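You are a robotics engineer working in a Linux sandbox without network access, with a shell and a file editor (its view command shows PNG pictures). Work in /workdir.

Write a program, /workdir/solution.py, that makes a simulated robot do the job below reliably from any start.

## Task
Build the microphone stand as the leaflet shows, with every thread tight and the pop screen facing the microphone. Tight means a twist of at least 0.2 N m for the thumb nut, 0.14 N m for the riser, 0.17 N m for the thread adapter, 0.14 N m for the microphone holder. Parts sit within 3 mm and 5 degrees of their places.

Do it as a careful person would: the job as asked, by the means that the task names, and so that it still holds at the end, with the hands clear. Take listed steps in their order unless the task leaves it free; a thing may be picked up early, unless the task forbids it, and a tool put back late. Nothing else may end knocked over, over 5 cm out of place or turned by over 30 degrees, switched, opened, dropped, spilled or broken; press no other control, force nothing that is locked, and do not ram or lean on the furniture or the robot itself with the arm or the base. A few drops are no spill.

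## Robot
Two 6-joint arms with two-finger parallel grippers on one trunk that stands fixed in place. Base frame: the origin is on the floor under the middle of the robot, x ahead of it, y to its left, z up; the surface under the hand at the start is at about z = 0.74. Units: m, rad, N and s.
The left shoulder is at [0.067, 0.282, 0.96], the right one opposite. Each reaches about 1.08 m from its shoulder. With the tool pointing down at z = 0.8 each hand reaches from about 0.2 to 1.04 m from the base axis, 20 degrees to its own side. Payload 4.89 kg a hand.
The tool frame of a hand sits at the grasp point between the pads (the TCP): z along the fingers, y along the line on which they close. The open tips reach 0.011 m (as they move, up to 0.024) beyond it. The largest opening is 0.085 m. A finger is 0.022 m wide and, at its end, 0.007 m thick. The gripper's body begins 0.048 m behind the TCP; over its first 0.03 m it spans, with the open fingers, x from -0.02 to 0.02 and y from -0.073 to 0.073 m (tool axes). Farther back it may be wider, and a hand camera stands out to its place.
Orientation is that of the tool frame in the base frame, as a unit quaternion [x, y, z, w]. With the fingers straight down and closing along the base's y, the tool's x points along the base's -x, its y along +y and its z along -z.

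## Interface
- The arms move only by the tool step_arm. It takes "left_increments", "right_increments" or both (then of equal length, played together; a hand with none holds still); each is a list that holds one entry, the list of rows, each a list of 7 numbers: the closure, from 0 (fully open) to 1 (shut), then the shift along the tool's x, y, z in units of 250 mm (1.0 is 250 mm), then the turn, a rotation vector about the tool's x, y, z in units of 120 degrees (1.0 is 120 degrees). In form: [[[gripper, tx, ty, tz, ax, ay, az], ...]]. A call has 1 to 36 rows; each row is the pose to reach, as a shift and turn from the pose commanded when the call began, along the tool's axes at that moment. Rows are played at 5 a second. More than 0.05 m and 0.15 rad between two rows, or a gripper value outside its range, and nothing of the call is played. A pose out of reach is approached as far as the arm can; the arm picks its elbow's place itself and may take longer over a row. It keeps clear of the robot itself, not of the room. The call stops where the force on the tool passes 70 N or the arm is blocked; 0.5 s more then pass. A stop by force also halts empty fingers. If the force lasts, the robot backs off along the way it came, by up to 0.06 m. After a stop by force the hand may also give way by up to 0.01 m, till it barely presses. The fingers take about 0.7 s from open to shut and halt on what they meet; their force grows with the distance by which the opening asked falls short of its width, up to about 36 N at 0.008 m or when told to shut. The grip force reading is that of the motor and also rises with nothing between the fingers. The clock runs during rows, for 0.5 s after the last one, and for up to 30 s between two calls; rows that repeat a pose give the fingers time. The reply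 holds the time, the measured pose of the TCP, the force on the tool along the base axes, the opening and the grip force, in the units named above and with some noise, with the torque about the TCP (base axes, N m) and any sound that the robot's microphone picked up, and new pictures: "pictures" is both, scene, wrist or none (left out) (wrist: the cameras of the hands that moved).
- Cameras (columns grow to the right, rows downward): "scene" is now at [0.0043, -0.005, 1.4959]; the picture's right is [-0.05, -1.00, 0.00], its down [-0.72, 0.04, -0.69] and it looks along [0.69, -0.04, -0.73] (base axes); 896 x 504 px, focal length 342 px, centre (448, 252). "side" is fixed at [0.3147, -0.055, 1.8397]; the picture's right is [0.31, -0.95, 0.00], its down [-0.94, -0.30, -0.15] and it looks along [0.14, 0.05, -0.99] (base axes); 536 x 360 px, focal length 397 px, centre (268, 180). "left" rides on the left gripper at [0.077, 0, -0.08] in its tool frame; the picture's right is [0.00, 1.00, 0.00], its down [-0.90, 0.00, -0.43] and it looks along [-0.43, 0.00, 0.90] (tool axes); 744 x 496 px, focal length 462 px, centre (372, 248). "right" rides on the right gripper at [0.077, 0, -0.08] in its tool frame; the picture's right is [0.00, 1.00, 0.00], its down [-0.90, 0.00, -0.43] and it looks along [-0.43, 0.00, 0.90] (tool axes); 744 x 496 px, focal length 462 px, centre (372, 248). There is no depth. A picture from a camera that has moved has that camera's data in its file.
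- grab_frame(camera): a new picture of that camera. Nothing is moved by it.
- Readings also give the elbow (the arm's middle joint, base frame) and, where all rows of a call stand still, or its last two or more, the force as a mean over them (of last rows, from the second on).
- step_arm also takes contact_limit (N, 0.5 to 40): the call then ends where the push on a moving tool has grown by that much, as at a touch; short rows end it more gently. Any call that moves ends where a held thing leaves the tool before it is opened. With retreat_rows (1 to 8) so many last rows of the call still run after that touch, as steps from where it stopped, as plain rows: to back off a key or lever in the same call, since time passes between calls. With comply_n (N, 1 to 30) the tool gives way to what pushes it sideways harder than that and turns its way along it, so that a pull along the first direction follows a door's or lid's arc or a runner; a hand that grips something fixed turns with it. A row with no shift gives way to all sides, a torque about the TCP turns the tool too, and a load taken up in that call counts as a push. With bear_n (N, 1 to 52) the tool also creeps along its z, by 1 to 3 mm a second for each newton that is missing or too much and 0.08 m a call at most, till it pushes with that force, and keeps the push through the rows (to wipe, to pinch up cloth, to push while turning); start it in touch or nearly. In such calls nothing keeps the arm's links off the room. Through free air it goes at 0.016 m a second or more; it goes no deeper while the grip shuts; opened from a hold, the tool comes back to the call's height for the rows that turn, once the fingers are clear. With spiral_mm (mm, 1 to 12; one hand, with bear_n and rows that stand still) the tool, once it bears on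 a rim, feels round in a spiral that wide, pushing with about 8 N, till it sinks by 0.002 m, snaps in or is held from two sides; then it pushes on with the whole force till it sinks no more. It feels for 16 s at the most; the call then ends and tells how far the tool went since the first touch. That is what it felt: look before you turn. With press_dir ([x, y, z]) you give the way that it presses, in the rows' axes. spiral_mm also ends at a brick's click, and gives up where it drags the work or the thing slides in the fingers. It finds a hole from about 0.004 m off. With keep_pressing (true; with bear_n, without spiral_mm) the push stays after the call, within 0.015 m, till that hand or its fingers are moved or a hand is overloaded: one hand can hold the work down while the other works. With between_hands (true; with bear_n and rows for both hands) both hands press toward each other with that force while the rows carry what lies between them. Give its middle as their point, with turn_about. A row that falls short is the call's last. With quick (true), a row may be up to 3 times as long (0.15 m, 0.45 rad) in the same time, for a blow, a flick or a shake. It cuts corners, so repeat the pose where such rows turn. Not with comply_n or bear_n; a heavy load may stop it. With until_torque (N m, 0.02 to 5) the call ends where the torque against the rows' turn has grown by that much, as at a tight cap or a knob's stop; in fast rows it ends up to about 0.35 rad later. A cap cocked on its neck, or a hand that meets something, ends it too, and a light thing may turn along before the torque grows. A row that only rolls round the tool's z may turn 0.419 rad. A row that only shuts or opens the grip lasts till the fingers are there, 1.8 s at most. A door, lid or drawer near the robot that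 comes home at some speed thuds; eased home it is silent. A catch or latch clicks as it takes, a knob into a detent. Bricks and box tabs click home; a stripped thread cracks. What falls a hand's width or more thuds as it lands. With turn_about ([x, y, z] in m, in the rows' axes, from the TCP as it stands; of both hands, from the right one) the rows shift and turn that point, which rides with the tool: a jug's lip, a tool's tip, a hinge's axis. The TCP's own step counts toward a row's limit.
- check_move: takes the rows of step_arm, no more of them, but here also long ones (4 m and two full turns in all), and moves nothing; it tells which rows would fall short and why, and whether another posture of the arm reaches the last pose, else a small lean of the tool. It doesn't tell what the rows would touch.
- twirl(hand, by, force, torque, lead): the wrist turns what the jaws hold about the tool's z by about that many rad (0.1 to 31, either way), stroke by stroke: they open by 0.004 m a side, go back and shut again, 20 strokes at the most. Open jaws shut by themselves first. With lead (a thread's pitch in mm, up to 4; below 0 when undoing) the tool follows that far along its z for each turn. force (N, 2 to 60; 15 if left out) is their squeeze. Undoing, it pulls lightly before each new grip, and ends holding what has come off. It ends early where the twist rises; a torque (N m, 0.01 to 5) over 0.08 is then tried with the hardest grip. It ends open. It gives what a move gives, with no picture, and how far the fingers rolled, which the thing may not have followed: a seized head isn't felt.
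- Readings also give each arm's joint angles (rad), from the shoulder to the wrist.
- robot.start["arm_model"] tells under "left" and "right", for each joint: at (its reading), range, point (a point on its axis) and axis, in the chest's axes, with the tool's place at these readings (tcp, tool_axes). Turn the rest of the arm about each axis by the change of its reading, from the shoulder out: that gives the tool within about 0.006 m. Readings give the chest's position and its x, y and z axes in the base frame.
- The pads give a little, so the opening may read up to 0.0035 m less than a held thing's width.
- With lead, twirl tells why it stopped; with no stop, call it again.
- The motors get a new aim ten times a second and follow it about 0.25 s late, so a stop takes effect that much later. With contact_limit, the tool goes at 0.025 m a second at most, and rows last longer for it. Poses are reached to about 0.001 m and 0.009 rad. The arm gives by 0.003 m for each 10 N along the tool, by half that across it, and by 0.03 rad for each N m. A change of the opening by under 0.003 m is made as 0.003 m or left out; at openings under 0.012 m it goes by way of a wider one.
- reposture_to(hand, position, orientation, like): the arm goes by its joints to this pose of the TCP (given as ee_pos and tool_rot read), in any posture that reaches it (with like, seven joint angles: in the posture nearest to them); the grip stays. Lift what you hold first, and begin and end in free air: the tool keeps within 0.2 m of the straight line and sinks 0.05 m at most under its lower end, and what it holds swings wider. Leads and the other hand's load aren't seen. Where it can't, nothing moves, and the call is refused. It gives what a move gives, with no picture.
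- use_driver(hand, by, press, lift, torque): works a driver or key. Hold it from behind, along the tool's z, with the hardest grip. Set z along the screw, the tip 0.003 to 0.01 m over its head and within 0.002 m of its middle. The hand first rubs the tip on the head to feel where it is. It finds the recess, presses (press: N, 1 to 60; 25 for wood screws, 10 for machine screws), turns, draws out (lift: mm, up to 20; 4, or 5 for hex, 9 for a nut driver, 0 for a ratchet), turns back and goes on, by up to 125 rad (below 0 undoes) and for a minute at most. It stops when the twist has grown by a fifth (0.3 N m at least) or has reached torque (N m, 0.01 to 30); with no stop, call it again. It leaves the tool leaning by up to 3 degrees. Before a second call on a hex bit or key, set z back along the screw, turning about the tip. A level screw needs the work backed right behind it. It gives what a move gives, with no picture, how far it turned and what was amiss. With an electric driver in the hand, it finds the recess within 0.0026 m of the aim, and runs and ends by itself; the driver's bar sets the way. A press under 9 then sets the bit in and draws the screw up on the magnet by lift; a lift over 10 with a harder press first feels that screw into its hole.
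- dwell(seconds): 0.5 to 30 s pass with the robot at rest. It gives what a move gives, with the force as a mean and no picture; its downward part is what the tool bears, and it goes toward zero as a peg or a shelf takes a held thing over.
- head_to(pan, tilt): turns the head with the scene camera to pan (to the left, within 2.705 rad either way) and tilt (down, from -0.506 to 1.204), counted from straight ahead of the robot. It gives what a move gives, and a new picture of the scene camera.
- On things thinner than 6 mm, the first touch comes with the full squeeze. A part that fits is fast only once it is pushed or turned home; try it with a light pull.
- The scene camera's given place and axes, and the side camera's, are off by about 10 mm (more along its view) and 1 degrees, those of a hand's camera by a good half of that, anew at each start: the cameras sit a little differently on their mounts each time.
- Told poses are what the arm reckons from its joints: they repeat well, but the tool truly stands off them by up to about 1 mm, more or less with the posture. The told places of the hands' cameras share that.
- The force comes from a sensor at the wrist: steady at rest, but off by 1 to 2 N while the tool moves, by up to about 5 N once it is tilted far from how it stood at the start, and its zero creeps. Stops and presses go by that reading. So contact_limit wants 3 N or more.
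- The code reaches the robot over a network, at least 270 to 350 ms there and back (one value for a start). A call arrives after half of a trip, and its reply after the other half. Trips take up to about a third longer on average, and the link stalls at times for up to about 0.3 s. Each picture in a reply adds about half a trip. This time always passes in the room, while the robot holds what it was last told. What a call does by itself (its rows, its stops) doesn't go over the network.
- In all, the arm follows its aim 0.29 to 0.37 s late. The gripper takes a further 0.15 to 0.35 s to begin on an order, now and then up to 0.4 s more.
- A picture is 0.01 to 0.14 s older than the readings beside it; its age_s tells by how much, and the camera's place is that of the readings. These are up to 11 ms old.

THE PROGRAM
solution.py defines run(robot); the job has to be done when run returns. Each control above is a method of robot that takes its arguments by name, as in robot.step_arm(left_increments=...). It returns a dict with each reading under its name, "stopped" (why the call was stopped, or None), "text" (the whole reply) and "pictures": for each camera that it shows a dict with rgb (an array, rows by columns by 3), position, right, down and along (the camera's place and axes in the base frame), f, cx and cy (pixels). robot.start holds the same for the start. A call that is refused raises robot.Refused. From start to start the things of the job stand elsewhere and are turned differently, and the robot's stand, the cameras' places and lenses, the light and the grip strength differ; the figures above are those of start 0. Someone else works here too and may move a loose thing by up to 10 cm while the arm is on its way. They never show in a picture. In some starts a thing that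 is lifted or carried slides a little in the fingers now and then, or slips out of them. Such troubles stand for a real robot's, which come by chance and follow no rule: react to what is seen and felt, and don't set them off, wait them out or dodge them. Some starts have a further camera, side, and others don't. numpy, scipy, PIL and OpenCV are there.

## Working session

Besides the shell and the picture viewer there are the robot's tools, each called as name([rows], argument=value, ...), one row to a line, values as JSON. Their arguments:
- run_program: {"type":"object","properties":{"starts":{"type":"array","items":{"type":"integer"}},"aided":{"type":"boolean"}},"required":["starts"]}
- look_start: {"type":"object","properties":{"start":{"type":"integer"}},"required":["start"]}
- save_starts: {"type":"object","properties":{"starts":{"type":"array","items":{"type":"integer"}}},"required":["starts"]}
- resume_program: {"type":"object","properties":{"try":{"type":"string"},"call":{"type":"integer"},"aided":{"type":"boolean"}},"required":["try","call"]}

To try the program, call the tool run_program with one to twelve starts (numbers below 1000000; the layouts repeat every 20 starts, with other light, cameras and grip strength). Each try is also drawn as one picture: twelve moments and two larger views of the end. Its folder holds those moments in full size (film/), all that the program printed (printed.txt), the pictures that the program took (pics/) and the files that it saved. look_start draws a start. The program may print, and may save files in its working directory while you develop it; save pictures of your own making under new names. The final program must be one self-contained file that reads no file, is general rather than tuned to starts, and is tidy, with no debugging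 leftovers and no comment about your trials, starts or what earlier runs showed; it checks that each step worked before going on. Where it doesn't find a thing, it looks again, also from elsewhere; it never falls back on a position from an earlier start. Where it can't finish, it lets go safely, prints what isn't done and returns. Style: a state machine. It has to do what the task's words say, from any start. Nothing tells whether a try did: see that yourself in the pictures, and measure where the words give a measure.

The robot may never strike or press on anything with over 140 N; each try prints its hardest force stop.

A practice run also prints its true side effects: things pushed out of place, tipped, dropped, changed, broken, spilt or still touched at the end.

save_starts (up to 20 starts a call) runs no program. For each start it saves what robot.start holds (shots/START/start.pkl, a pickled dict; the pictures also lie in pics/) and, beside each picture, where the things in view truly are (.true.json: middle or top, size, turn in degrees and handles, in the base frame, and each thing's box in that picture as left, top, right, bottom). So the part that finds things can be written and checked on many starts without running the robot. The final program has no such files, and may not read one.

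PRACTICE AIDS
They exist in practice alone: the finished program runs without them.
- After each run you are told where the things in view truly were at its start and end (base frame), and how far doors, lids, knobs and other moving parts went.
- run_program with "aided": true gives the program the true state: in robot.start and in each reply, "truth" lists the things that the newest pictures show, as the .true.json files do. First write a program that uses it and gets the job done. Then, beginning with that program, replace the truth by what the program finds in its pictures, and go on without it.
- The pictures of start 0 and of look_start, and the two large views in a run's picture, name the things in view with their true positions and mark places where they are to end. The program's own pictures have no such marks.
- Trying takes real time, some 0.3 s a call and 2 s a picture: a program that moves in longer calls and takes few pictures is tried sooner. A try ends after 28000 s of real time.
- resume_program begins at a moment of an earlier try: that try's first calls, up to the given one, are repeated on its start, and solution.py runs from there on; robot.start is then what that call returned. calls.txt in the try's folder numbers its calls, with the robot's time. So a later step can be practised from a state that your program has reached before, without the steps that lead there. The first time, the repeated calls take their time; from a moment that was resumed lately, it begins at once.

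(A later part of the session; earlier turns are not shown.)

```bash
cd /workdir && ls -la && cat src/a_geometry.py && cat src/b_parts.py
```

```text
total 196
drwxr-xr-x  9 agent agent  4096 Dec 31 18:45 .
drwxr-xr-x 22 root  root   4096 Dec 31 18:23 ..
drwxr-xr-x  2 agent agent  4096 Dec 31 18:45 __pycache__
-rw-r--r--  1 agent agent   753 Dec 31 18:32 an1.py
-rw-r--r--  1 agent agent  1836 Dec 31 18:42 an10.py
-rw-r--r--  1 agent agent  1605 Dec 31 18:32 an2.py
-rw-r--r--  1 agent agent  1030 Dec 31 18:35 an3.py
-rw-r--r--  1 agent agent  1160 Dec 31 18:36 an4.py
-rw-r--r--  1 agent agent   876 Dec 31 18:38 an5.py
-rw-r--r--  1 agent agent  2487 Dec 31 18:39 an6.py
-rw-r--r--  1 agent agent  1363 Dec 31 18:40 an7.py
-rw-r--r--  1 agent agent  3129 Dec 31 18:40 an8.py
-rw-r--r--  1 agent agent  2907 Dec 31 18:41 an9.py
-rw-r--r--  1 agent agent 33447 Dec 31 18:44 build.py
-rw-r--r--  1 agent agent   731 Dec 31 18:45 dev_rec.py
-rw-r--r--  1 agent agent  3446 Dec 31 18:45 exp2.py
-rw-r--r--  1 agent agent  1498 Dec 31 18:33 exp_base.py
-rw-r--r--  1 agent agent   887 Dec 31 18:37 lib.py
-rw-r--r--  1 agent agent   506 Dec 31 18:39 m0.pkl
-rw-r--r--  1 agent agent  4164 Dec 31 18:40 meas.py
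-rwxr-xr-x  1 agent agent   109 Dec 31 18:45 mk.sh
-rw-r--r--  1 agent agent   953 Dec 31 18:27 mont.py
drwxr-xr-x  2 agent agent  4096 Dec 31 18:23 pics
drwxr-xr-x  6 agent agent  4096 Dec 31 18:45 runs
-rw-r--r--  1 agent agent   561 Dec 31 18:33 sheet.py
drwxr-xr-x 22 agent agent  4096 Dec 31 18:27 shots
-rw-r--r--  1 agent agent 37624 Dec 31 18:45 solution.py
drwxr-xr-x  2 agent agent  4096 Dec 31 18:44 src
drwxr-xr-x  3 agent agent  4096 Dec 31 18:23 start0
-rw-r--r--  1 agent agent   651 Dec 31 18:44 t_kin.py
drwxr-xr-x  2 agent agent  4096 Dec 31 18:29 v
"""Builds the microphone stand of the leaflet with a two-armed robot.

The hand cameras are calibrated on the stand base, every part is found by fitting its shape to the
pictures, and each leaflet step runs through the states find, pick, (stand up), mount and verify.
Lengths are in metres, except in the part drawings and gripper outlines, which are in millimetres.
"""
from dataclasses import dataclass, field
from enum import Enum, auto
from itertools import product

import cv2
import numpy as np
from scipy.spatial.transform import Rotation

# ------------------------------------------------------------------------------------------------
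# Geometry
# ------------------------------------------------------------------------------------------------

MM = 1e-3
DEG = np.pi / 180
EX, EY, UP = np.eye(3)
TOOL_DOWN = np.diag([-1.0, 1.0, -1.0])


def norm(v):
    return np.linalg.norm(v, axis=-1)


def unit(v):
    return v / np.maximum(norm(v), 1e-12)[..., None]


def wrap(angle, period=2 * np.pi):
    return (angle + period / 2) % period - period / 2


def angle_between(a, b):
    return np.arctan2(norm(np.cross(a, b)), np.dot(a, b))


def heading(v):
    return np.arctan2(v[1], v[0])


def level(azimuth):
    return np.array([np.cos(azimuth), np.sin(azimuth), 0.0])


def turn(vector):
    """Rotation matrix of a rotation vector."""
    return cv2.Rodrigues(np.array(vector, float))[0]


def turn_vector(matrix):
    return Rotation.from_matrix(matrix).as_rotvec()


def swing(a, b):
    """The smallest rotation that takes direction a to direction b."""
    axis = np.cross(a, b)
    if norm(axis) < 1e-9:
        axis = np.cross(a, EX if abs(a[0]) < 0.9 else EY)
    return turn(unit(axis) * angle_between(a, b))


class Pose:
    """A rigid frame: origin p and axes in the columns of R."""

    def __init__(self, p=(0, 0, 0), R=np.eye(3)):
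        self.p, self.R = np.array(p, float), np.array(R, float)

    def __matmul__(self, other):
        return Pose(self.R @ other.p + self.p, self.R @ other.R)

    @property
    def z(self):
        return self.R[:, 2]

    @property
    def tilt(self):
        return angle_between(self.z, UP)

    def inverse(self):
        return Pose(-self.R.T @ self.p, self.R.T)

    def to_world(self, points):
        return np.asarray(points) @ self.R.T + self.p

    def to_local(self, points):
        return (np.asarray(points) - self.p) @ self.R

    def shifted(self, offset):
        return Pose(self.p + offset, self.R)

    def turned(self, rotation, about):
        return Pose(rotation @ (self.p - about) + about, rotation @ self.R)


def circle(radius, centre=(0, 0), start=0.0, stop=2 * np.pi, count=24):
    angles = np.linspace(start, stop, count, endpoint=stop - start < 2 * np.pi)
    return np.c_[np.cos(angles), np.sin(angles)] * radius + centre


def square(side, centre=(0, 0)):
    return np.array([(1, 1), (-1, 1), (-1, -1), (1, -1)]) * side / 2 + centre


# ------------------------------------------------------------------------------------------------
# Shapes: solids with the edges that a camera sees of them
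# ------------------------------------------------------------------------------------------------

class Stencil:
    """Tells which points of a plane lie inside an outline with holes."""

    CELL = 0.1 * MM

    def __init__(self, outline, holes=()):
        self.low = outline.min(0) - 3 * self.CELL
        width, height = ((outline.max(0) - self.low) / self.CELL).astype(int) + 4
        image = np.zeros((height, width), np.uint8)
        for value, loop in [(1, outline)] + [(0, hole) for hole in holes]:
            cv2.fillPoly(image, [np.round((loop - self.low) / self.CELL).astype(np.int32)], value)
        self.image = cv2.erode(image, np.ones((5, 5), np.uint8)) > 0

    def inside(self, a, b):
        column = np.clip(((a - self.low[0]) / self.CELL + 0.5).astype(int), 0, self.image.shape[1] - 1)
        row = np.clip(((b - self.low[1]) / self.CELL + 0.5).astype(int), 0, self.image.shape[0] - 1)
        return self.image[row, column]


def outward_normals(loop):
    """Normals of the sides of a counter-clockwise polygon."""
    along = unit(np.roll(loop, -1, 0) - loop)
    return np.c_[along[:, 1], -along[:, 0]]


class Lathe:
    """A body of revolution; its (radius, height) profile runs counter-clockwise."""

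    def __init__(self, profile, frame=Pose()):
        self.profile, self.frame = np.array(profile, float) * MM, frame
        self.normals = outward_normals(self.profile)
        self.stencil = Stencil(np.where(self.profile[:, :1] > 0, self.profile, self.profile - [MM, 0]))

    def inside(self, points):
        return self.stencil.inside(np.hypot(points[..., 0], points[..., 1]), points[..., 2])

    def creases(self, spacing):
        """Rows of point, tangent and the normals of the two faces that meet there."""
        rows = []
        for i, (radius, height) in enumerate(self.profile):
            if radius > 0:
                ring = np.pad(circle(1.0, count=max(12, int(2 * np.pi * radius / spacing))), ((0, 0), (0, 1)))
                faces = [ring * n[0] + UP * n[1] for n in (self.normals[i - 1], self.normals[i])]
                rows.append(np.stack([ring * radius + UP * height, np.cross(UP, ring), *faces], 1))
        return np.concatenate(rows)

    def sides(self, spacing):
        """Rows of radius, height and normal along the outer walls."""
        rows = []
        for a, b, normal in zip(self.profile, np.roll(self.profile, -1, 0), self.normals):
            if normal[0] > 0.1 and a[0] + b[0] > 0:
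                count = int(norm(b - a) / spacing + 0.5)
                rows += [[*(a + (b - a) * (k + 0.5) / count), *normal] for k in range(count)]
        return np.array(rows).reshape(-1, 4)

    def skin(self, spacing):
        points = []
        for a, b in zip(self.profile, np.roll(self.profile, -1, 0)):
            for radius, height in np.linspace(a, b, int(norm(b - a) / spacing) + 1, endpoint=False):
                ring = circle(radius, count=int(2 * np.pi * radius / spacing) + 1)
                points.append(np.c_[ring, np.full(len(ring), height)])
        return np.concatenate(points)


class Prism:
    """A counter-clockwise outline with holes, drawn out between two heights."""

    def __init__(self, outline, bottom, top, holes=(), frame=Pose()):
        self.loops = [np.array(outline) * MM] + [np.array(hole)[::-1] * MM for hole in holes]
        self.bottom, self.top, self.frame = bottom * MM, top * MM, frame
        self.stencil = Stencil(self.loops[0], self.loops[1:])

    def inside(self, points):
        within = (points[..., 2] > self.bottom + 0.2 * MM) & (points[..., 2] < self.top - 0.2 * MM)
        return within & self.stencil.inside(points[..., 0], points[..., 1])

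    def creases(self, spacing):
        rows = []
        for loop in self.loops:
            normals = np.pad(outward_normals(loop), ((0, 0), (0, 1)))
            corners = np.pad(loop, ((0, 0), (0, 1)))
            for i, (a, b) in enumerate(zip(corners, np.roll(corners, -1, 0))):
                count = max(1, int(norm(b - a) / spacing))
                for k in range(count):
                    point = a + (b - a) * (k + 0.5) / count
                    rows.append([point + UP * self.top, unit(b - a), normals[i], UP])
                    rows.append([point + UP * self.bottom, unit(b - a), normals[i], -UP])
                if normals[i - 1] @ normals[i] < 0.5:
                    heights = np.arange(self.bottom + spacing, self.top - spacing / 2, spacing)
                    rows += [[a + UP * height, UP, normals[i - 1], normals[i]] for height in heights]
        return np.array(rows)

    def sides(self, spacing):
        return np.zeros((0, 4))

    def skin(self, spacing):
        low, high = self.loops[0].min(0), self.loops[0].max(0)
        x, y = np.meshgrid(*[np.arange(a + spacing / 2, b, spacing) for a, b in zip(low, high)])
        face = np.stack([x, y, np.full_like(x, self.top)], -1)[self.stencil.inside(x, y)]
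        return np.concatenate([face, self.creases(spacing)[:, 0]])


class Shape:
    """A rigid union of solids. Its origin is the middle of its underside, and its z points up."""

    def __init__(self, *solids, spacing=1.5 * MM):
        self.solids = solids
        self.round = all(isinstance(s, Lathe) and not s.frame.p.any() for s in solids)
        self.walls = [solid.sides(spacing) for solid in solids]
        creases = []
        for solid in solids:
            rows = solid.creases(spacing) @ solid.frame.R.T
            rows[:, 0] += solid.frame.p
            creases.append(rows)
        self.creases = np.concatenate(creases)
        self.skin = np.concatenate([s.frame.to_world(s.skin(2.5 * spacing)) for s in solids])
        self.height = self.skin[:, 2].max()
        self.radius = norm(self.skin[:, :2]).max()
        self.middle = UP * self.height / 2
        self.reach = norm(self.skin - self.middle).max()

    def inside(self, points):
        return np.any([solid.inside(solid.frame.to_local(points)) for solid in self.solids], 0)

    def hides(self, points, eye):
        """Which of the points this shape hides from the eye; all in the shape's own frame."""
        rays = unit(eye - points)
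        closest = np.einsum("ij,ij->i", self.middle - points, rays)
        miss = norm(points + rays * closest[:, None] - self.middle)
        near = np.flatnonzero((miss < self.reach) & (closest > -self.reach))
        hidden = np.zeros(len(points), bool)
        if len(near):
            half = np.sqrt(self.reach ** 2 - miss[near] ** 2)
            first, last = np.maximum(closest[near] - half, 0.5 * MM), closest[near] + half
            steps = first[:, None] + np.maximum(last - first, 0)[:, None] * np.linspace(0, 1, 36) ** 1.5
            hidden[near] = self.inside(points[near, None] + rays[near, None] * steps[..., None]).any(1)
        return hidden

    def edges(self, eye):
        """Points, tangents and weights of the edges that face the eye, hidden ones included."""
        point, tangent, first, second = self.creases.transpose(1, 0, 2)
        sight = unit(eye - point)
        facing = np.stack([np.einsum("ij,ij->i", sight, n) for n in (first, second)]) > 0
        sharp = np.einsum("ij,ij->i", first, second) < 0.3
        weight = np.where(facing[0] != facing[1], 1.0, np.where(sharp, 0.4, 0.0) * facing[0])
        parts = [(point[weight > 0], tangent[weight > 0], weight[weight > 0])]
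        for solid, wall in zip(self.solids, self.walls):
            local = solid.frame.to_local(eye)
            radius, height, outward, upward = wall.T
            cosine = (radius - upward * (local[2] - height) / outward) / max(norm(local[:2]), 1e-9)
            seen = np.abs(cosine) < 1
            for sign in (-1, 1):
                angle = heading(local) + sign * np.arccos(cosine[seen])
                ring = np.c_[np.cos(angle), np.sin(angle), np.zeros_like(angle)]
                rim = ring * radius[seen, None] + UP * height[seen, None]
                along = UP * outward[seen, None] - ring * upward[seen, None]
                parts.append((solid.frame.to_world(rim), along @ solid.frame.R.T, np.ones(len(rim))))
        return [np.concatenate(column) for column in zip(*parts)]


# ------------------------------------------------------------------------------------------------
# The kit, drawn in millimetres
# ------------------------------------------------------------------------------------------------

STUD_ANGLES = np.array([-30, 90, 210]) * DEG
STUDS = [level(angle) * 54 for angle in STUD_ANGLES]
SOCKET = np.array([0, -60, 0])
TRAY_HEIGHT = 9 * MM
BASE_HEIGHT = 20 * MM
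ON_EDGE = turn(EX * np.pi / 2)


def at(x, y, z=0):
    return Pose(np.array([x, y, z]) * MM)


def rectangle(x0, x1, y0, y1):
    return np.array([(x1, y1), (x0, y1), (x0, y0), (x1, y0)])


def ring_shape(outer, inner, height, chamfer, lead):
    return Shape(Lathe([(inner + lead, 0), (outer - chamfer, 0), (outer, chamfer), (outer, height - chamfer),
                        (outer - chamfer, height), (inner + lead, height), (inner, height - lead), (inner, lead)]))


def base_shape():
    disc = Lathe([(0, 2), (77.9, 2), (77.9, 16), (74, 19.9), (0, 19.9)])
    studs = [Lathe([(0, 19), (3.9, 19), (3.9, 61.6), (2.7, 62.8), (0, 62.8)], at(*stud)) for stud in STUDS]
    socket = Prism(square(18.8, SOCKET[:2]), 19, 36, [square(7.9, SOCKET[:2])])
    return Shape(disc, *studs, socket, spacing=2 * MM)


def plate_shape():
    arm, hub = 12.1, 22.1
    root = np.arcsin(arm / hub)
    rim = []
    for angle, stud in zip(STUD_ANGLES, STUDS):
        rim.append(circle(arm, stud[:2], angle - np.pi / 2, angle + np.pi / 2, 16))
        rim.append(circle(hub, (0, 0), angle + root, angle + 120 * DEG - root, 8))
    boss = Lathe([(0, 5), (12.9, 5), (12.9, 19.2), (11.9, 20.2), (3.9, 20.2), (3.9, 26.9), (2.7, 28.1), (0, 28.1)])
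    return Shape(Prism(np.concatenate(rim), 0, 6, [circle(4.5, stud[:2], count=20) for stud in STUDS]), boss)


def pop_screen_shape():
    rod = Lathe([(0, 17), (2.9, 17), (2.9, 59.5), (5.8, 59.5), (6.8, 60.5), (6.8, 94), (5.8, 95), (2.9, 95),
                 (2.9, 165), (0, 165)])
    disc = Lathe([(0, -1), (30.5, -1), (30.5, -3), (33, -3), (33.9, -2.1), (33.9, 2.1), (33, 3), (30.5, 3), (30.5, 1),
                  (0, 1)], Pose(UP * 198 * MM, ON_EDGE))
    return Shape(Prism(square(7.4), 0, 18), rod, disc, spacing=1.8 * MM)


def peg(x, y, radius, height):
    return Lathe([(0, 8), (radius, 8), (radius, 8.4 + height), (radius - 0.6, 9 + height), (0, 9 + height)], at(x, y))


def post(x, y):
    return Lathe([(0, 8), (8, 8), (8, 16), (3.4, 16), (3.4, 19.4), (2.8, 20), (0, 20)], at(x, y))


def washer_tray_shape():
    pegs = [peg(x, y, 3.2, 6) for x in (-105, -50, 5) for y in (-95, -40, 90)]
    posts = [post(x, 25) for x in (-105, -50, 5)] + [post(*(level(a * DEG)[:2] * 54 + [70, 0])) for a in (0, 120, 240)]
    return Shape(Prism(rectangle(-135, 135, -130, 130), 0, 9), *pegs, *posts, spacing=2 * MM)


def collar_tray_shape():
    pegs = [peg(-95, -70, 3.8, 7), peg(-95, 70, 3.8, 7), peg(-20, 70, 6.7, 6), post(-95, 0)]
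    cup = Lathe([(12.8, 8), (18.8, 8), (18.8, 24), (17.8, 25), (12.8, 25)], at(-20, 0))
    block = Prism(square(18.3, (85, 30)), 8, 26.2, [square(8, (85, 30))])
    return Shape(Prism(rectangle(-135, 135, -110, 110), 0, 9), *pegs, cup, block, spacing=2 * MM)


SHAPES = {
    "base": base_shape(),
    "bush": ring_shape(11, 4.4, 12.1, 1.3, 1.3),
    "plate": plate_shape(),
    "washer": ring_shape(12, 4.4, 4, 0.5, 0.5),
    "nut": Shape(Lathe([(4.1, 0), (8.3, 0), (8.3, 4.6), (13.1, 4.6), (13.6, 5.1), (13.6, 14.5), (13.1, 15), (4.1, 15)])),
    "riser": Shape(Lathe([(4, 0), (11, 0), (11, 7), (11.3, 8), (11.3, 30), (11, 31), (11, 37.8), (4.6, 37.8),
                          (4.6, 50.6), (3.2, 52), (0, 52), (0, 12), (4, 12)])),
    "collar": ring_shape(14.9, 5.2, 5.2, 0.8, 1),
    "adapter": Shape(Lathe([(4.8, 0), (10.5, 0), (11.2, 0.7), (11.2, 17), (10.2, 18), (7.8, 18), (7.8, 23.8), (6.5, 25.1),
                            (0, 25.1), (0, 12), (4.8, 12)])),
    "holder": Shape(Lathe([(8, 0), (12.3, 0), (12.3, 8.3), (16, 14), (16, 36.8), (13.6, 36.8), (12.4, 35.6),
                           (12.4, 13.7), (0, 13.7), (0, 10), (8, 10)])),
    "microphone": Shape(Lathe([(0, 0), (11.8, 0), (11.8, 54), (17, 67.6), (17, 89.8), (13.6, 96.2), (0, 99)]),
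                        spacing=2 * MM),
    "windscreen": Shape(Lathe([(17, 0), (23.8, 0), (24.8, 1), (24.8, 29.3), (20.7, 37), (12.6, 42.5), (0, 44), (0, 36),
                               (17, 28)]), spacing=2 * MM),
    "pop screen": pop_screen_shape(),
    "washer tray": washer_tray_shape(),
    "collar tray": collar_tray_shape(),
    "leaflet": Shape(Prism(rectangle(0, 297, -210, 210), -4, 0, frame=Pose(UP * 4 * MM, turn(-EY * 61 * DEG))),
                     Prism(rectangle(5, 150, -210, 210), 0, 4), spacing=5 * MM),
}
```

```bash
cd /workdir && cat src/c_vision.py && cat src/e_arms.py
```

```text
# ------------------------------------------------------------------------------------------------
# Pictures and the fitting of shapes to them
# ------------------------------------------------------------------------------------------------

class Mount:
    """How a camera truly sits relative to its told place, and its true focal length."""

    def __init__(self):
        self.offset, self.zoom = Pose(), 1.0


class View:
    """One picture with its camera."""

    def __init__(self, picture, mount, tool=None, gap=0.0):
        axes = np.array([picture["right"], picture["down"], picture["along"]]).T
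        self.told = Pose(picture["position"], Rotation.from_matrix(axes).as_matrix())
        self.mount, self.tool, self.gap, self.nudge = mount, tool, gap, Pose()
        self.told_focal = picture["f"]
        self.centre = np.array([picture["cx"], picture["cy"]]) - 0.5
        self.rgb = picture["rgb"]
        self.smooth = cv2.GaussianBlur(np.sqrt(self.rgb.astype(np.float32)) * 16, (0, 0), 0.7)
        self.blind = np.zeros(self.rgb.shape[:2], np.uint8)

    @property
    def pose(self):
        return self.told @ self.mount.offset @ self.nudge

    @property
    def focal(self):
        return self.told_focal * self.mount.zoom

    def project(self, points):
        local = self.pose.to_local(points)
        return local[..., :2] / np.maximum(local[..., 2:], MM) * self.focal + self.centre

    def rays(self, pixels):
        flat = (np.asarray(pixels) - self.centre) / self.focal
        return unit(np.concatenate([flat, np.ones_like(flat[..., :1])], -1)) @ self.pose.R.T

    def on_level(self, pixels, height):
        rays, eye = self.rays(pixels), self.pose.p
        return eye + rays * (height - eye[2]) / np.minimum(rays[..., 2:], -1e-3)

    def shows(self, pixels, border=4):
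        rows, columns = self.blind.shape
        inside = (pixels >= border).all(-1) & (pixels < [columns - border, rows - border]).all(-1)
        return inside & (self.read(self.blind, pixels) == 0)

    @staticmethod
    def read(image, pixels):
        column = np.clip(np.round(pixels[..., 0]), 0, image.shape[1] - 1).astype(int)
        row = np.clip(np.round(pixels[..., 1]), 0, image.shape[0] - 1).astype(int)
        return image[row, column]


@dataclass(eq=False)
class Thing:
    """A shape at a pose."""

    kind: str
    pose: Pose

    @property
    def shape(self):
        return SHAPES[self.kind]

    @property
    def middle(self):
        return self.pose.to_world(self.shape.middle)

    @property
    def skin(self):
        return self.pose.to_world(self.shape.skin)


@dataclass
class Outline:
    """The edge points of a thing that one view should show."""

    points: np.ndarray
    pixels: np.ndarray
    normals: np.ndarray
    weights: np.ndarray


def outline(view, thing, others=()):
    eye = view.pose.p
    points, tangents, weights = thing.shape.edges(thing.pose.to_local(eye))
    points, tangents = thing.pose.to_world(points), tangents @ thing.pose.R.T
    pixels = view.project(points)
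    along = view.project(points + tangents * MM) - pixels
    keep = np.flatnonzero(view.shows(pixels) & (view.pose.to_local(points)[:, 2] > 0.03))
    for body in [thing] + [other for other in others if other is not thing]:
        keep = keep[~body.shape.hides(body.pose.to_local(points[keep]), body.pose.to_local(eye))]
    full = view.focal * MM / norm(points[keep] - eye)
    weights = weights[keep] * np.minimum(norm(along[keep]) / full, 1)
    along = unit(along[keep])
    return Outline(points[keep], pixels[keep], np.c_[along[:, 1], -along[:, 0]], weights)


def find_edges(view, line, span):
    """Signed distance to the likeliest edge across each outline point, and how clear that edge is."""
    steps = np.arange(-span - 1.5, span + 1.51, 0.5)
    across = line.pixels[:, None] + line.normals[:, None] * steps[:, None]
    tangents = line.normals[:, None, ::-1] * [-1, 1]
    bands = [cv2.remap(view.smooth, (across + tangents * k).astype(np.float32), None, cv2.INTER_LINEAR,
                       borderMode=cv2.BORDER_REPLICATE) for k in (-1.5, 0, 1.5)]
    colours = np.mean(bands, 0)
    slope = colours[:, 2:] - colours[:, :-2]
    hue = slope - slope.mean(-1, keepdims=True)
    strength = np.sqrt((slope ** 2).mean(-1) + 3 * (hue ** 2).mean(-1))
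    before, middle, after = strength[:, :-2], strength[:, 1:-1], strength[:, 2:]
    score = np.sqrt(middle) * (middle >= before) * (middle > after) * np.exp(-0.7 * (steps[2:-2] / span) ** 2)
    rows, best = np.arange(len(score)), score.argmax(1)
    a, b, c = before[rows, best], middle[rows, best], after[rows, best]
    offset = steps[2:-2][best] + 0.25 * np.clip((a - c) / np.minimum(a - 2 * b + c, -1e-6), -1, 1)
    return offset, np.clip((b - 2.5) / 6, 0, 1) * (score[rows, best] > 0)


def edge_equations(view, thing, others, span):
    """Edge points with their pixel gradients, misfits and robust weights."""
    line = outline(view, thing, others)
    if not len(line.points):
        return np.zeros((0, 3)), np.zeros((0, 3)), np.zeros(0), np.zeros(0)
    offset, clarity = find_edges(view, line, span)
    camera = view.pose
    local = camera.to_local(line.points)
    depthwise = -np.einsum("ij,ij->i", line.normals, local[:, :2]) / local[:, 2]
    gradient = (np.c_[line.normals, depthwise] * view.focal / local[:, 2:]) @ camera.R.T
    weight = line.weights * clarity / (1 + (offset / (0.3 * span)) ** 2)
    return line.points, gradient, offset, weight


def agreement(views, thing, others=(), tolerance=1.0):
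    """Share of the thing's expected edges that the pictures show, and how many were expected."""
    hits = total = 0.0
    for view in views:
        line = outline(view, thing, others)
        if len(line.points):
            offset, clarity = find_edges(view, line, 2.0)
            hits += (line.weights * clarity * np.exp(-0.5 * (offset / tolerance) ** 2)).sum()
            total += line.weights.sum()
    return hits / max(total, 1e-9), total


def fit_pose(views, thing, others=(), spans=(8, 5, 3, 3, 2, 2), slack=(0.02,) * 3 + (0.5,) * 3, axes=np.eye(3)):
    """Moves the thing onto the edges of the pictures.

    slack says how far it may be expected to be from where it is: three shifts of its middle and three
    turns, along the given axes.
    """
    stiffness = np.diag(3.0 / np.array(slack) ** 2)
    moved = np.zeros(6)
    for span in spans:
        normal, right = stiffness.copy(), -stiffness @ moved
        middle = thing.middle
        for view in views:
            points, gradient, offset, weight = edge_equations(view, thing, others, span)
            rows = np.c_[gradient @ axes, np.cross(points - middle, gradient) @ axes]
            normal += rows.T @ (rows * weight[:, None])
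            right += rows.T @ (offset * weight)
        step = np.linalg.solve(normal, right)
        moved += step
        thing.pose = thing.pose.turned(turn(axes @ step[3:]), middle).shifted(axes @ step[:3])
    return thing


# ------------------------------------------------------------------------------------------------
# The robot's body
# ------------------------------------------------------------------------------------------------

FULL_OPENING = 85.2 * MM
CAMERA_IN_TOOL = Pose([0.077, 0, -0.08], turn(-EY * 25.46 * DEG) @ turn(UP * 90 * DEG))
ROLL_LIMIT = 2.85


class Trouble(Exception):
    """A move or a step didn't go as planned."""


def tip_reach(gap):
    """How far the finger tips reach beyond the TCP at this opening."""
    return np.sqrt((57.5 * MM) ** 2 - (gap / 2 - 5.7 * MM) ** 2) - 33 * MM


def gripper_boxes(gap):
    """Low and high corners, in the tool frame, of boxes that enclose the hand; the pads come first."""
    half, tip = gap / 2 / MM, tip_reach(gap) / MM
    finger = [((-6.5, half, tip - 10), (6.5, half + 7.5, tip)),
              ((-11, half, tip - 38), (11, half + 7.5, tip - 1.5)),
              ((-9, half + 5, tip - 40), (9, half + 17, tip - 11)),
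              ((-21, half, tip - 62), (21, half + 34, tip - 36))]
    boxes = []
    for low, high in finger:
        boxes += [(low, high), ((low[0], -high[1], low[2]), (high[0], -low[1], high[2]))]
    span = 66 + half / 4
    boxes += [((-12, -half - 47, -60), (12, half + 47, -38)), ((-24, -span, -100), (24, span, -46)),
              ((-58, -43, -150), (45, 43, -78)), ((40, -26, -128), (108, 26, -66))]
    return np.array(boxes) * MM


def box_corners(boxes):
    return np.stack([boxes[:, picks, (0, 1, 2)] for picks in product((0, 1), repeat=3)], 1)


def box_distance(boxes, points):
    """Least signed distance between the boxes and the points."""
    if not len(points):
        return np.inf
    excess = np.abs(points[:, None] - boxes.mean(1)) - (boxes[:, 1] - boxes[:, 0]) / 2
    return (norm(np.maximum(excess, 0)) + np.minimum(excess.max(-1), 0)).min()


def segment_distance(a, b, points):
    if not len(points):
        return np.inf
    share = np.clip((points - a) @ (b - a) / ((b - a) @ (b - a)), 0, 1)
    return norm(points - a - share[:, None] * (b - a)).min()


def pads_shape():
    """The ends of the open fingers, in the tool frame."""
    tip, half = tip_reach(FULL_OPENING) / MM, FULL_OPENING / 2 / MM
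    face = np.concatenate([[(11, tip - 13)], circle(4.85, (6.15, tip - 4.85), 0, np.pi / 2, 5),
                           circle(4.85, (-6.15, tip - 4.85), np.pi / 2, np.pi, 5), [(-11, tip - 13)]])
    shape = Shape(*[Prism(face, *sorted(side * np.array([half + 0.1, half + 6.6])), frame=Pose(R=ON_EDGE))
                    for side in (-1, 1)], spacing=MM)
    shape.creases = shape.creases[shape.creases[:, 0, 2] > (tip - 11) * MM]
    return shape


SHAPES["pads"] = pads_shape()


class Linkage:
    """Where an arm's links are for a pose of its tool, with the elbow up and the wrist above the hand."""

    def __init__(self, model, chest, side):
        points = np.array(model["point"]) + chest
        self.side, self.shoulder = side, points[0]
        across = np.array(model["axis"][1])
        self.upper = norm(np.cross(points[3] - points[1], across))
        self.fore = norm(np.cross(points[4] - points[3], across))
        self.offset = abs((points[5] - points[0]) @ across)
        self.wrist = norm(points[5] - points[4])
        self.neck = abs((points[6] - points[5]) @ model["axis"][5])
        self.hand = abs((np.array(model["tcp"]) + chest - points[5]) @ model["axis"][6])

    def wrist_axes(self, position, pointing):
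        """The wrist's centre, the elbow's axis and the direction from which the hand's roll is counted."""
        centre = position - pointing * self.hand
        out = centre - self.shoulder
        azimuth = heading(out) + self.side * np.arcsin(self.offset / max(norm(out[:2]), self.offset))
        across = level(azimuth + np.pi / 2)
        return centre, across, unit(np.cross(pointing, across))

    def roll(self, tool):
        zero = self.wrist_axes(tool.p, tool.z)[2]
        return np.arctan2(np.cross(zero, -tool.R[:, 0]) @ tool.z, zero @ -tool.R[:, 0])

    def tool(self, position, pointing, roll):
        x = -turn(pointing * roll) @ self.wrist_axes(position, pointing)[2]
        return Pose(position, np.c_[x, np.cross(pointing, x), pointing])

    def links(self, tool):
        """The arm as capsules (end, end, radius) from the hand up, or None where it can't take the pose."""
        centre, across, zero = self.wrist_axes(tool.p, tool.z)
        outward = across * self.side
        second = centre - zero * self.neck
        first = second + outward * self.wrist
        line = first - self.shoulder - outward * (self.wrist - self.offset)
        span = norm(line)
        if not 0.24 < span < 0.985 * (self.upper + self.fore) or abs(tool.z @ across) > 0.9:
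            return None
        along = (span ** 2 + self.upper ** 2 - self.fore ** 2) / (2 * span)
        elbow = self.shoulder + unit(line) * along + np.cross(unit(line), across) * np.sqrt(self.upper ** 2 - along ** 2)
        return [(tool.p - tool.z * 0.18, centre - tool.z * 0.025, 0.052),
                (centre, second - zero * 0.025, 0.052),
                (second, first + outward * 0.04, 0.056),
                (first, elbow, 0.054),
                (elbow + outward * 0.01, elbow - outward * 0.16, 0.068),
                (elbow - outward * self.offset, self.shoulder - outward * self.offset, 0.066)]

    def between(self, start, goal, shares):
        """Poses on the straight way from start to goal, rolling the way that the wrist allows."""
        rolls = self.roll(start), self.roll(goal)
        return [self.tool(start.p + (goal.p - start.p) * s, unit(start.z + (goal.z - start.z) * s),
                          rolls[0] + (rolls[1] - rolls[0]) * s) for s in shares]

    def distance(self, start, goal):
        """The shift and the turn on the way from start to goal."""
        poses = self.between(start, goal, np.linspace(0, 1, 5))
        return norm(goal.p - start.p), sum(norm(turn_vector(a.R.T @ b.R)) for a, b in zip(poses, poses[1:]))


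class Arm:
    """One arm with its gripper and camera."""

    ROWS_PER_CALL = 34

    def __init__(self, robot, name):
        self.robot, self.name = robot, name
        side = 1 if name == "left" else -1
        self.linkage = Linkage(robot.start["arm_model"][name], np.array(robot.start["chest position"]), side)
        self.mount = Mount()
        self.reply = robot.start
        self.aim = self.pose
        self.opening = self.gap
        self.load = None

    def reading(self, name):
        return self.reply[f"{self.name}_{name}"]

    @property
    def pose(self):
        return Pose(self.reading("ee_pos"), Rotation.from_quat(self.reading("tool_rot")).as_matrix())

    @property
    def gap(self):
        return self.reading("finger_gap")

    @property
    def push(self):
        """The steady force on the tool, upward."""
        return self.reply.get(f"{self.name}_mean force", self.reading("force"))[2]

    def call(self, control, **arguments):
        try:
            self.reply = getattr(self.robot, control)(**arguments)
        except self.robot.Refused as refusal:
            raise Trouble(f"the {self.name} arm refused a move: {refusal}") from refusal
        return self.reply

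    def play(self, poses, pictures="none", **options):
        """Plays one call of rows; returns why it was stopped, if it was."""
        closure = float(np.clip(1 - self.opening / FULL_OPENING, 0, 1))
        steps = [self.aim.inverse() @ pose for pose in poses]
        rows = [[closure, *(step.p / 0.25).tolist(), *(turn_vector(step.R) / (120 * DEG)).tolist()] for step in steps]
        reply = self.call("step_arm", pictures=pictures, **{f"{self.name}_increments": [rows]}, **options)
        self.aim = self.pose if reply["stopped"] or "bear_n" in options else poses[-1]
        return reply["stopped"]

    def rows(self, start, goal, pace):
        """Poses of an eased straight move whose longest step is pace."""
        shift, rotation = self.linkage.distance(start, goal)
        count = int(np.ceil(1.3 * max(shift / pace, rotation / 0.13))) + 1
        time = np.arange(1, count + 1) / count
        return self.linkage.between(start, goal, time - 0.3 * np.sin(2 * np.pi * time) / (2 * np.pi))

    def travel(self, *waypoints, pace=0.044, picture=False):
        """Moves through free air."""
        rows = []
        for start, goal in zip((self.aim,) + waypoints, waypoints):
            rows += self.rows(start, goal, pace)
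        rows += [rows[-1]] * (2 if picture else 1)
        while rows:
            turns = np.cumsum([norm(turn_vector(a.R.T @ b.R)) for a, b in zip([self.aim] + rows, rows)])
            count = min(self.ROWS_PER_CALL, int(np.searchsorted(turns, 2.9)))
            batch, rows = rows[:count], rows[count:]
            stopped = self.play(batch, "wrist" if picture and not rows else "none")
            if stopped:
                raise Trouble(f"the {self.name} arm was {stopped}")
        miss = self.aim.inverse() @ self.pose
        if norm(miss.p) > 2.5 * MM or norm(turn_vector(miss.R)) > 0.015:
            self.aim = self.pose
            if norm(miss.p) > 8 * MM or norm(turn_vector(miss.R)) > 0.06:
                raise Trouble(f"the {self.name} arm fell short of its goal")

    def feel(self, goal, limit=5.0, pace=4 * MM):
        """Moves slowly; returns whether it stopped at a touch."""
        pace = max(pace, 1.35 * norm(goal.p - self.aim.p) / (self.ROWS_PER_CALL - 2))
        return bool(self.play(self.rows(self.aim, goal, pace) + [goal], contact_limit=limit))

    def grip(self, opening):
        self.opening = float(np.clip(opening, 0, FULL_OPENING))
        self.play([self.aim] * 3)
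        return self.gap

    def rest(self, picture=False):
        self.play([self.aim] * 2, "wrist" if picture else "none")

    def view(self):
        """The picture that came with the last move, or else a new one, with the hand masked out."""
        if self.name not in (self.reply.get("pictures") or {}):
            self.rest(picture=True)
        view = View(self.reply["pictures"][self.name], self.mount, gap=self.gap)
        view.tool = view.told @ CAMERA_IN_TOOL.inverse()
        view.bias = self.pose.p - view.tool.p
        for corners in box_corners(gripper_boxes(self.gap)[:8]):
            pixels = view.project(view.tool.to_world(corners))
            cv2.fillConvexPoly(view.blind, cv2.convexHull(np.round(pixels).astype(np.int32)), 1)
        view.blind = cv2.dilate(view.blind, np.ones((5, 5), np.uint8))
        return view
```

```bash
cd /workdir && cat exp2.py dev_rec.py mk.sh lib.py && cat runs/005_start0/log.txt && cat runs/005_start0/calls.txt
```

```text
def run(robot):
    robot=Rec(robot)
    arms={h:Arm(robot,h) for h in('left','right')}
    for h,(p,R,z) in _pk.load(open('/workdir/m0.pkl','rb')).items(): arms[h].mount.offset=Pose(p,R); arms[h].mount.zoom=z
    base=Thing('base',Pose([.56274,-.03543,.7404],turn(UP*-10*DEG)))
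    def T(p,yaw,gap): return Pose(np.array(p)+UP*tip_reach(gap),turn(UP*yaw*DEG)@TOOL_DOWN)
    def pick(a,kind,p,yaw,w,tip,R=np.eye(3),sq=8,safe=.93):
        t=Thing(kind,Pose(p,R)); g=T(t.pose.p+UP*tip*MM,yaw,w*MM); a.opening=(w+9)*MM
        a.travel(Pose([*a.aim.p[:2],max(safe,a.aim.p[2])],a.aim.R),Pose([*g.p[:2],safe],g.R),g.shifted(UP*(t.shape.height-tip*MM+.02)),picture=True)
        v=a.view(); fit_pose([v],t,slack=(.003,.003,1e-4,1e-3,1e-3,.05)); say(kind,'hover fit',(t.pose.p-p)*1e3,agreement([v],t),'bias',v.bias*1e3)
        g=T(t.pose.p+UP*tip*MM,yaw,w*MM)
        hit=a.feel(g.shifted(v.bias)); gap=a.grip((w-sq)*MM); say('  grip',hit,gap,a.reading('grip_force'),(a.pose.p-v.bias-g.p)*1e3)
        rel=a.pose.shifted(-v.bias).inverse()@t.pose
        a.travel(a.aim.shifted(UP*.03),pace=.01); a.travel(Pose([*g.p[:2],safe],g.R))
        return t,rel
    def hover(a,t,rel,goal,yaw,up,safe=.93):
        g=Pose(goal+UP*up*MM,turn(UP*yaw*DEG)@TOOL_DOWN); g=g.shifted(-g.R@rel.p)
        a.travel(Pose([*a.aim.p[:2],max(safe,g.p[2]+.02)],a.aim.R),Pose([*g.p[:2],max(safe,g.p[2]+.02)],g.R),g,picture=True)
        v=a.view(); t.pose=v.tool@rel; b=Thing('base',base.pose)
        fit_pose([v],b,[t],slack=(.002,.002,.001,1e-4,1e-4,.02)); fit_pose([v],t,axes=v.tool.R,slack=(.002,.001,.0003,.01,.05,.05))
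        r=v.tool.inverse()@t.pose
        say('  base moved',(b.pose.p-base.pose.p)*1e3,round(heading(b.pose.R[:,0])/DEG,2),agreement([v],b,[t]),'in hand',r.p*1e3,(r.p-rel.p)*1e3,'tilt',r.z,agreement([v],t),'gap',a.gap)
        goal=b.pose.to_world(base.pose.to_local(goal)); base.pose=b.pose
        return a.pose.shifted(goal-t.pose.p)
    def drop(a,t,rel,goal,yaw,up,w,short=.5,safe=.93):
        end=hover(a,t,rel,goal,yaw,up,safe); a.feel(Pose([*end.p[:2],a.aim.p[2]],a.aim.R))
        hit=a.feel(Pose(end.p+UP*short*MM,a.aim.R),6); say('  down',hit,(a.pose.p-end.p)*1e3,a.reading('force'),extra(a.reply))
        a.grip((w+8)*MM); a.travel(a.aim.shifted(UP*.06),pace=.015,picture=True)
    L=arms['left']; z=.7494; S=lambda i,h: base.pose.to_world((STUDS[i]+UP*h)*MM)
    B=[([.5809,.2046,z],-45),([.592,.3158,z],0),([.6028,.1355,z],0),([.5608,.1636,z],45),([.666,.2436,z],80)]
    for i in range(3): drop(L,*pick(L,'bush',*B[i],22,3),S(i,20),0,48,22)
    t,rel=pick(L,'plate',[.712,.1785,z],0,26,8,turn(UP*179*DEG))
    drop(L,t,rel,base.pose.to_world(UP*.032),wrap(-10-heading(t.pose.R[:,0])/DEG,120),38,26)
    for i in range(2): drop(L,*pick(L,'bush',*B[3+i],22,3),S(i,38),0,30,22)
    for i in range(2): drop(L,*pick(L,'washer',[.51+.055*i,.2547,.7564],0,24,-1.5),S(i,50),0,18,24,2)
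    t,rel=pick(L,'nut',[.6751,.3157,z],0,27,4)
    end=hover(L,t,rel,S(0,54),0,14); L.feel(Pose([*end.p[:2],L.aim.p[2]],L.aim.R))
    hit=L.feel(Pose(end.p,L.aim.R),4); say('  down',hit,(L.pose.p-end.p)*1e3,L.reading('force'),extra(L.reply)); L.rest(True)
    say('calls',robot.n,'end',end.p)
    for k in range(4):
        r=L.call('twirl',hand='left',by=15,lead=1.25,torque=.3); L.aim=L.pose; L.opening=L.gap
        say('  twirl',r['t'],(L.pose.p-end.p)*1e3,L.linkage.roll(L.pose),L.gap,L.reading('force'),L.reading('moment'),extra(r)); L.rest(True)

import pickle as _pk, time as _time
class Rec:
    """records every call and reply"""
    def __init__(s,robot): s._r=robot; s.start=robot.start; s.Refused=robot.Refused; s.log=[]; s.n=0; s.f=open('calls.pkl','wb'); _pk.dump(('start',{},robot.start),s.f)
    def __getattr__(s,name):
        def f(**k):
            r=getattr(s._r,name)(**k); s.n+=1; s.last=r; _pk.dump((name,k,r),s.f); s.f.flush(); return r
        return f
LOG=open('log.txt','w')
def say(*a): print(*a,file=LOG,flush=True)
np.set_printoptions(precision=2,suppress=True,linewidth=170)
def extra(r): return ' | '.join(l for l in r['text'].split('\n') if not l.startswith(('t:','left_','right_','chest','head','left joints','right joints','hardest','stops so')))
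#!/bin/bash
cd /workdir; cat src/*.py dev_rec.py "$@" > solution.py; python3 -m py_compile solution.py; date
import glob,pickle,sys,json,time
from sheet import sheet,gam
exec(compile(''.join(open(f).read() for f in sorted(glob.glob('/workdir/src/*.py'))),'build.py','exec'))
open('/workdir/build.py','w').write(''.join(open(f).read() for f in sorted(glob.glob('/workdir/src/*.py'))))
np.set_printoptions(precision=2,suppress=True,linewidth=170)
def overlay(view,things,around=None,half=80,zoom=4,others=None,col=(0,255,0)):
    c=view.project(things[0].middle if around is None else around)
    M=np.array([[zoom,0,(half-c[0])*zoom],[0,zoom,(half-c[1])*zoom]],float)
    im=cv2.warpAffine(gam(view.rgb),M,(int(2*half*zoom),int(2*half*zoom)),flags=cv2.INTER_CUBIC)
    for t in things:
        l=outline(view,t,things if others is None else others)
        for p in (l.pixels-c+half)*zoom: cv2.circle(im,(int(round(p[0])),int(round(p[1]))),1,col,-1)
    return np.ascontiguousarray(im[::-1,::-1])
bush hover fit [ 0.1   0.04 -0.  ] (np.float64(0.9317624377770953), np.float64(62.801871800058805)) bias [-0.65  0.32 -0.31]
  grip True 0.0192 17.2 [-0.35 -0.46  2.26]
1 4.9 s step_arm
2 8.4 s step_arm
3 11.0 s step_arm
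4 13.1 s step_arm
5 15.3 s step_arm
6 18.8 s step_arm
```

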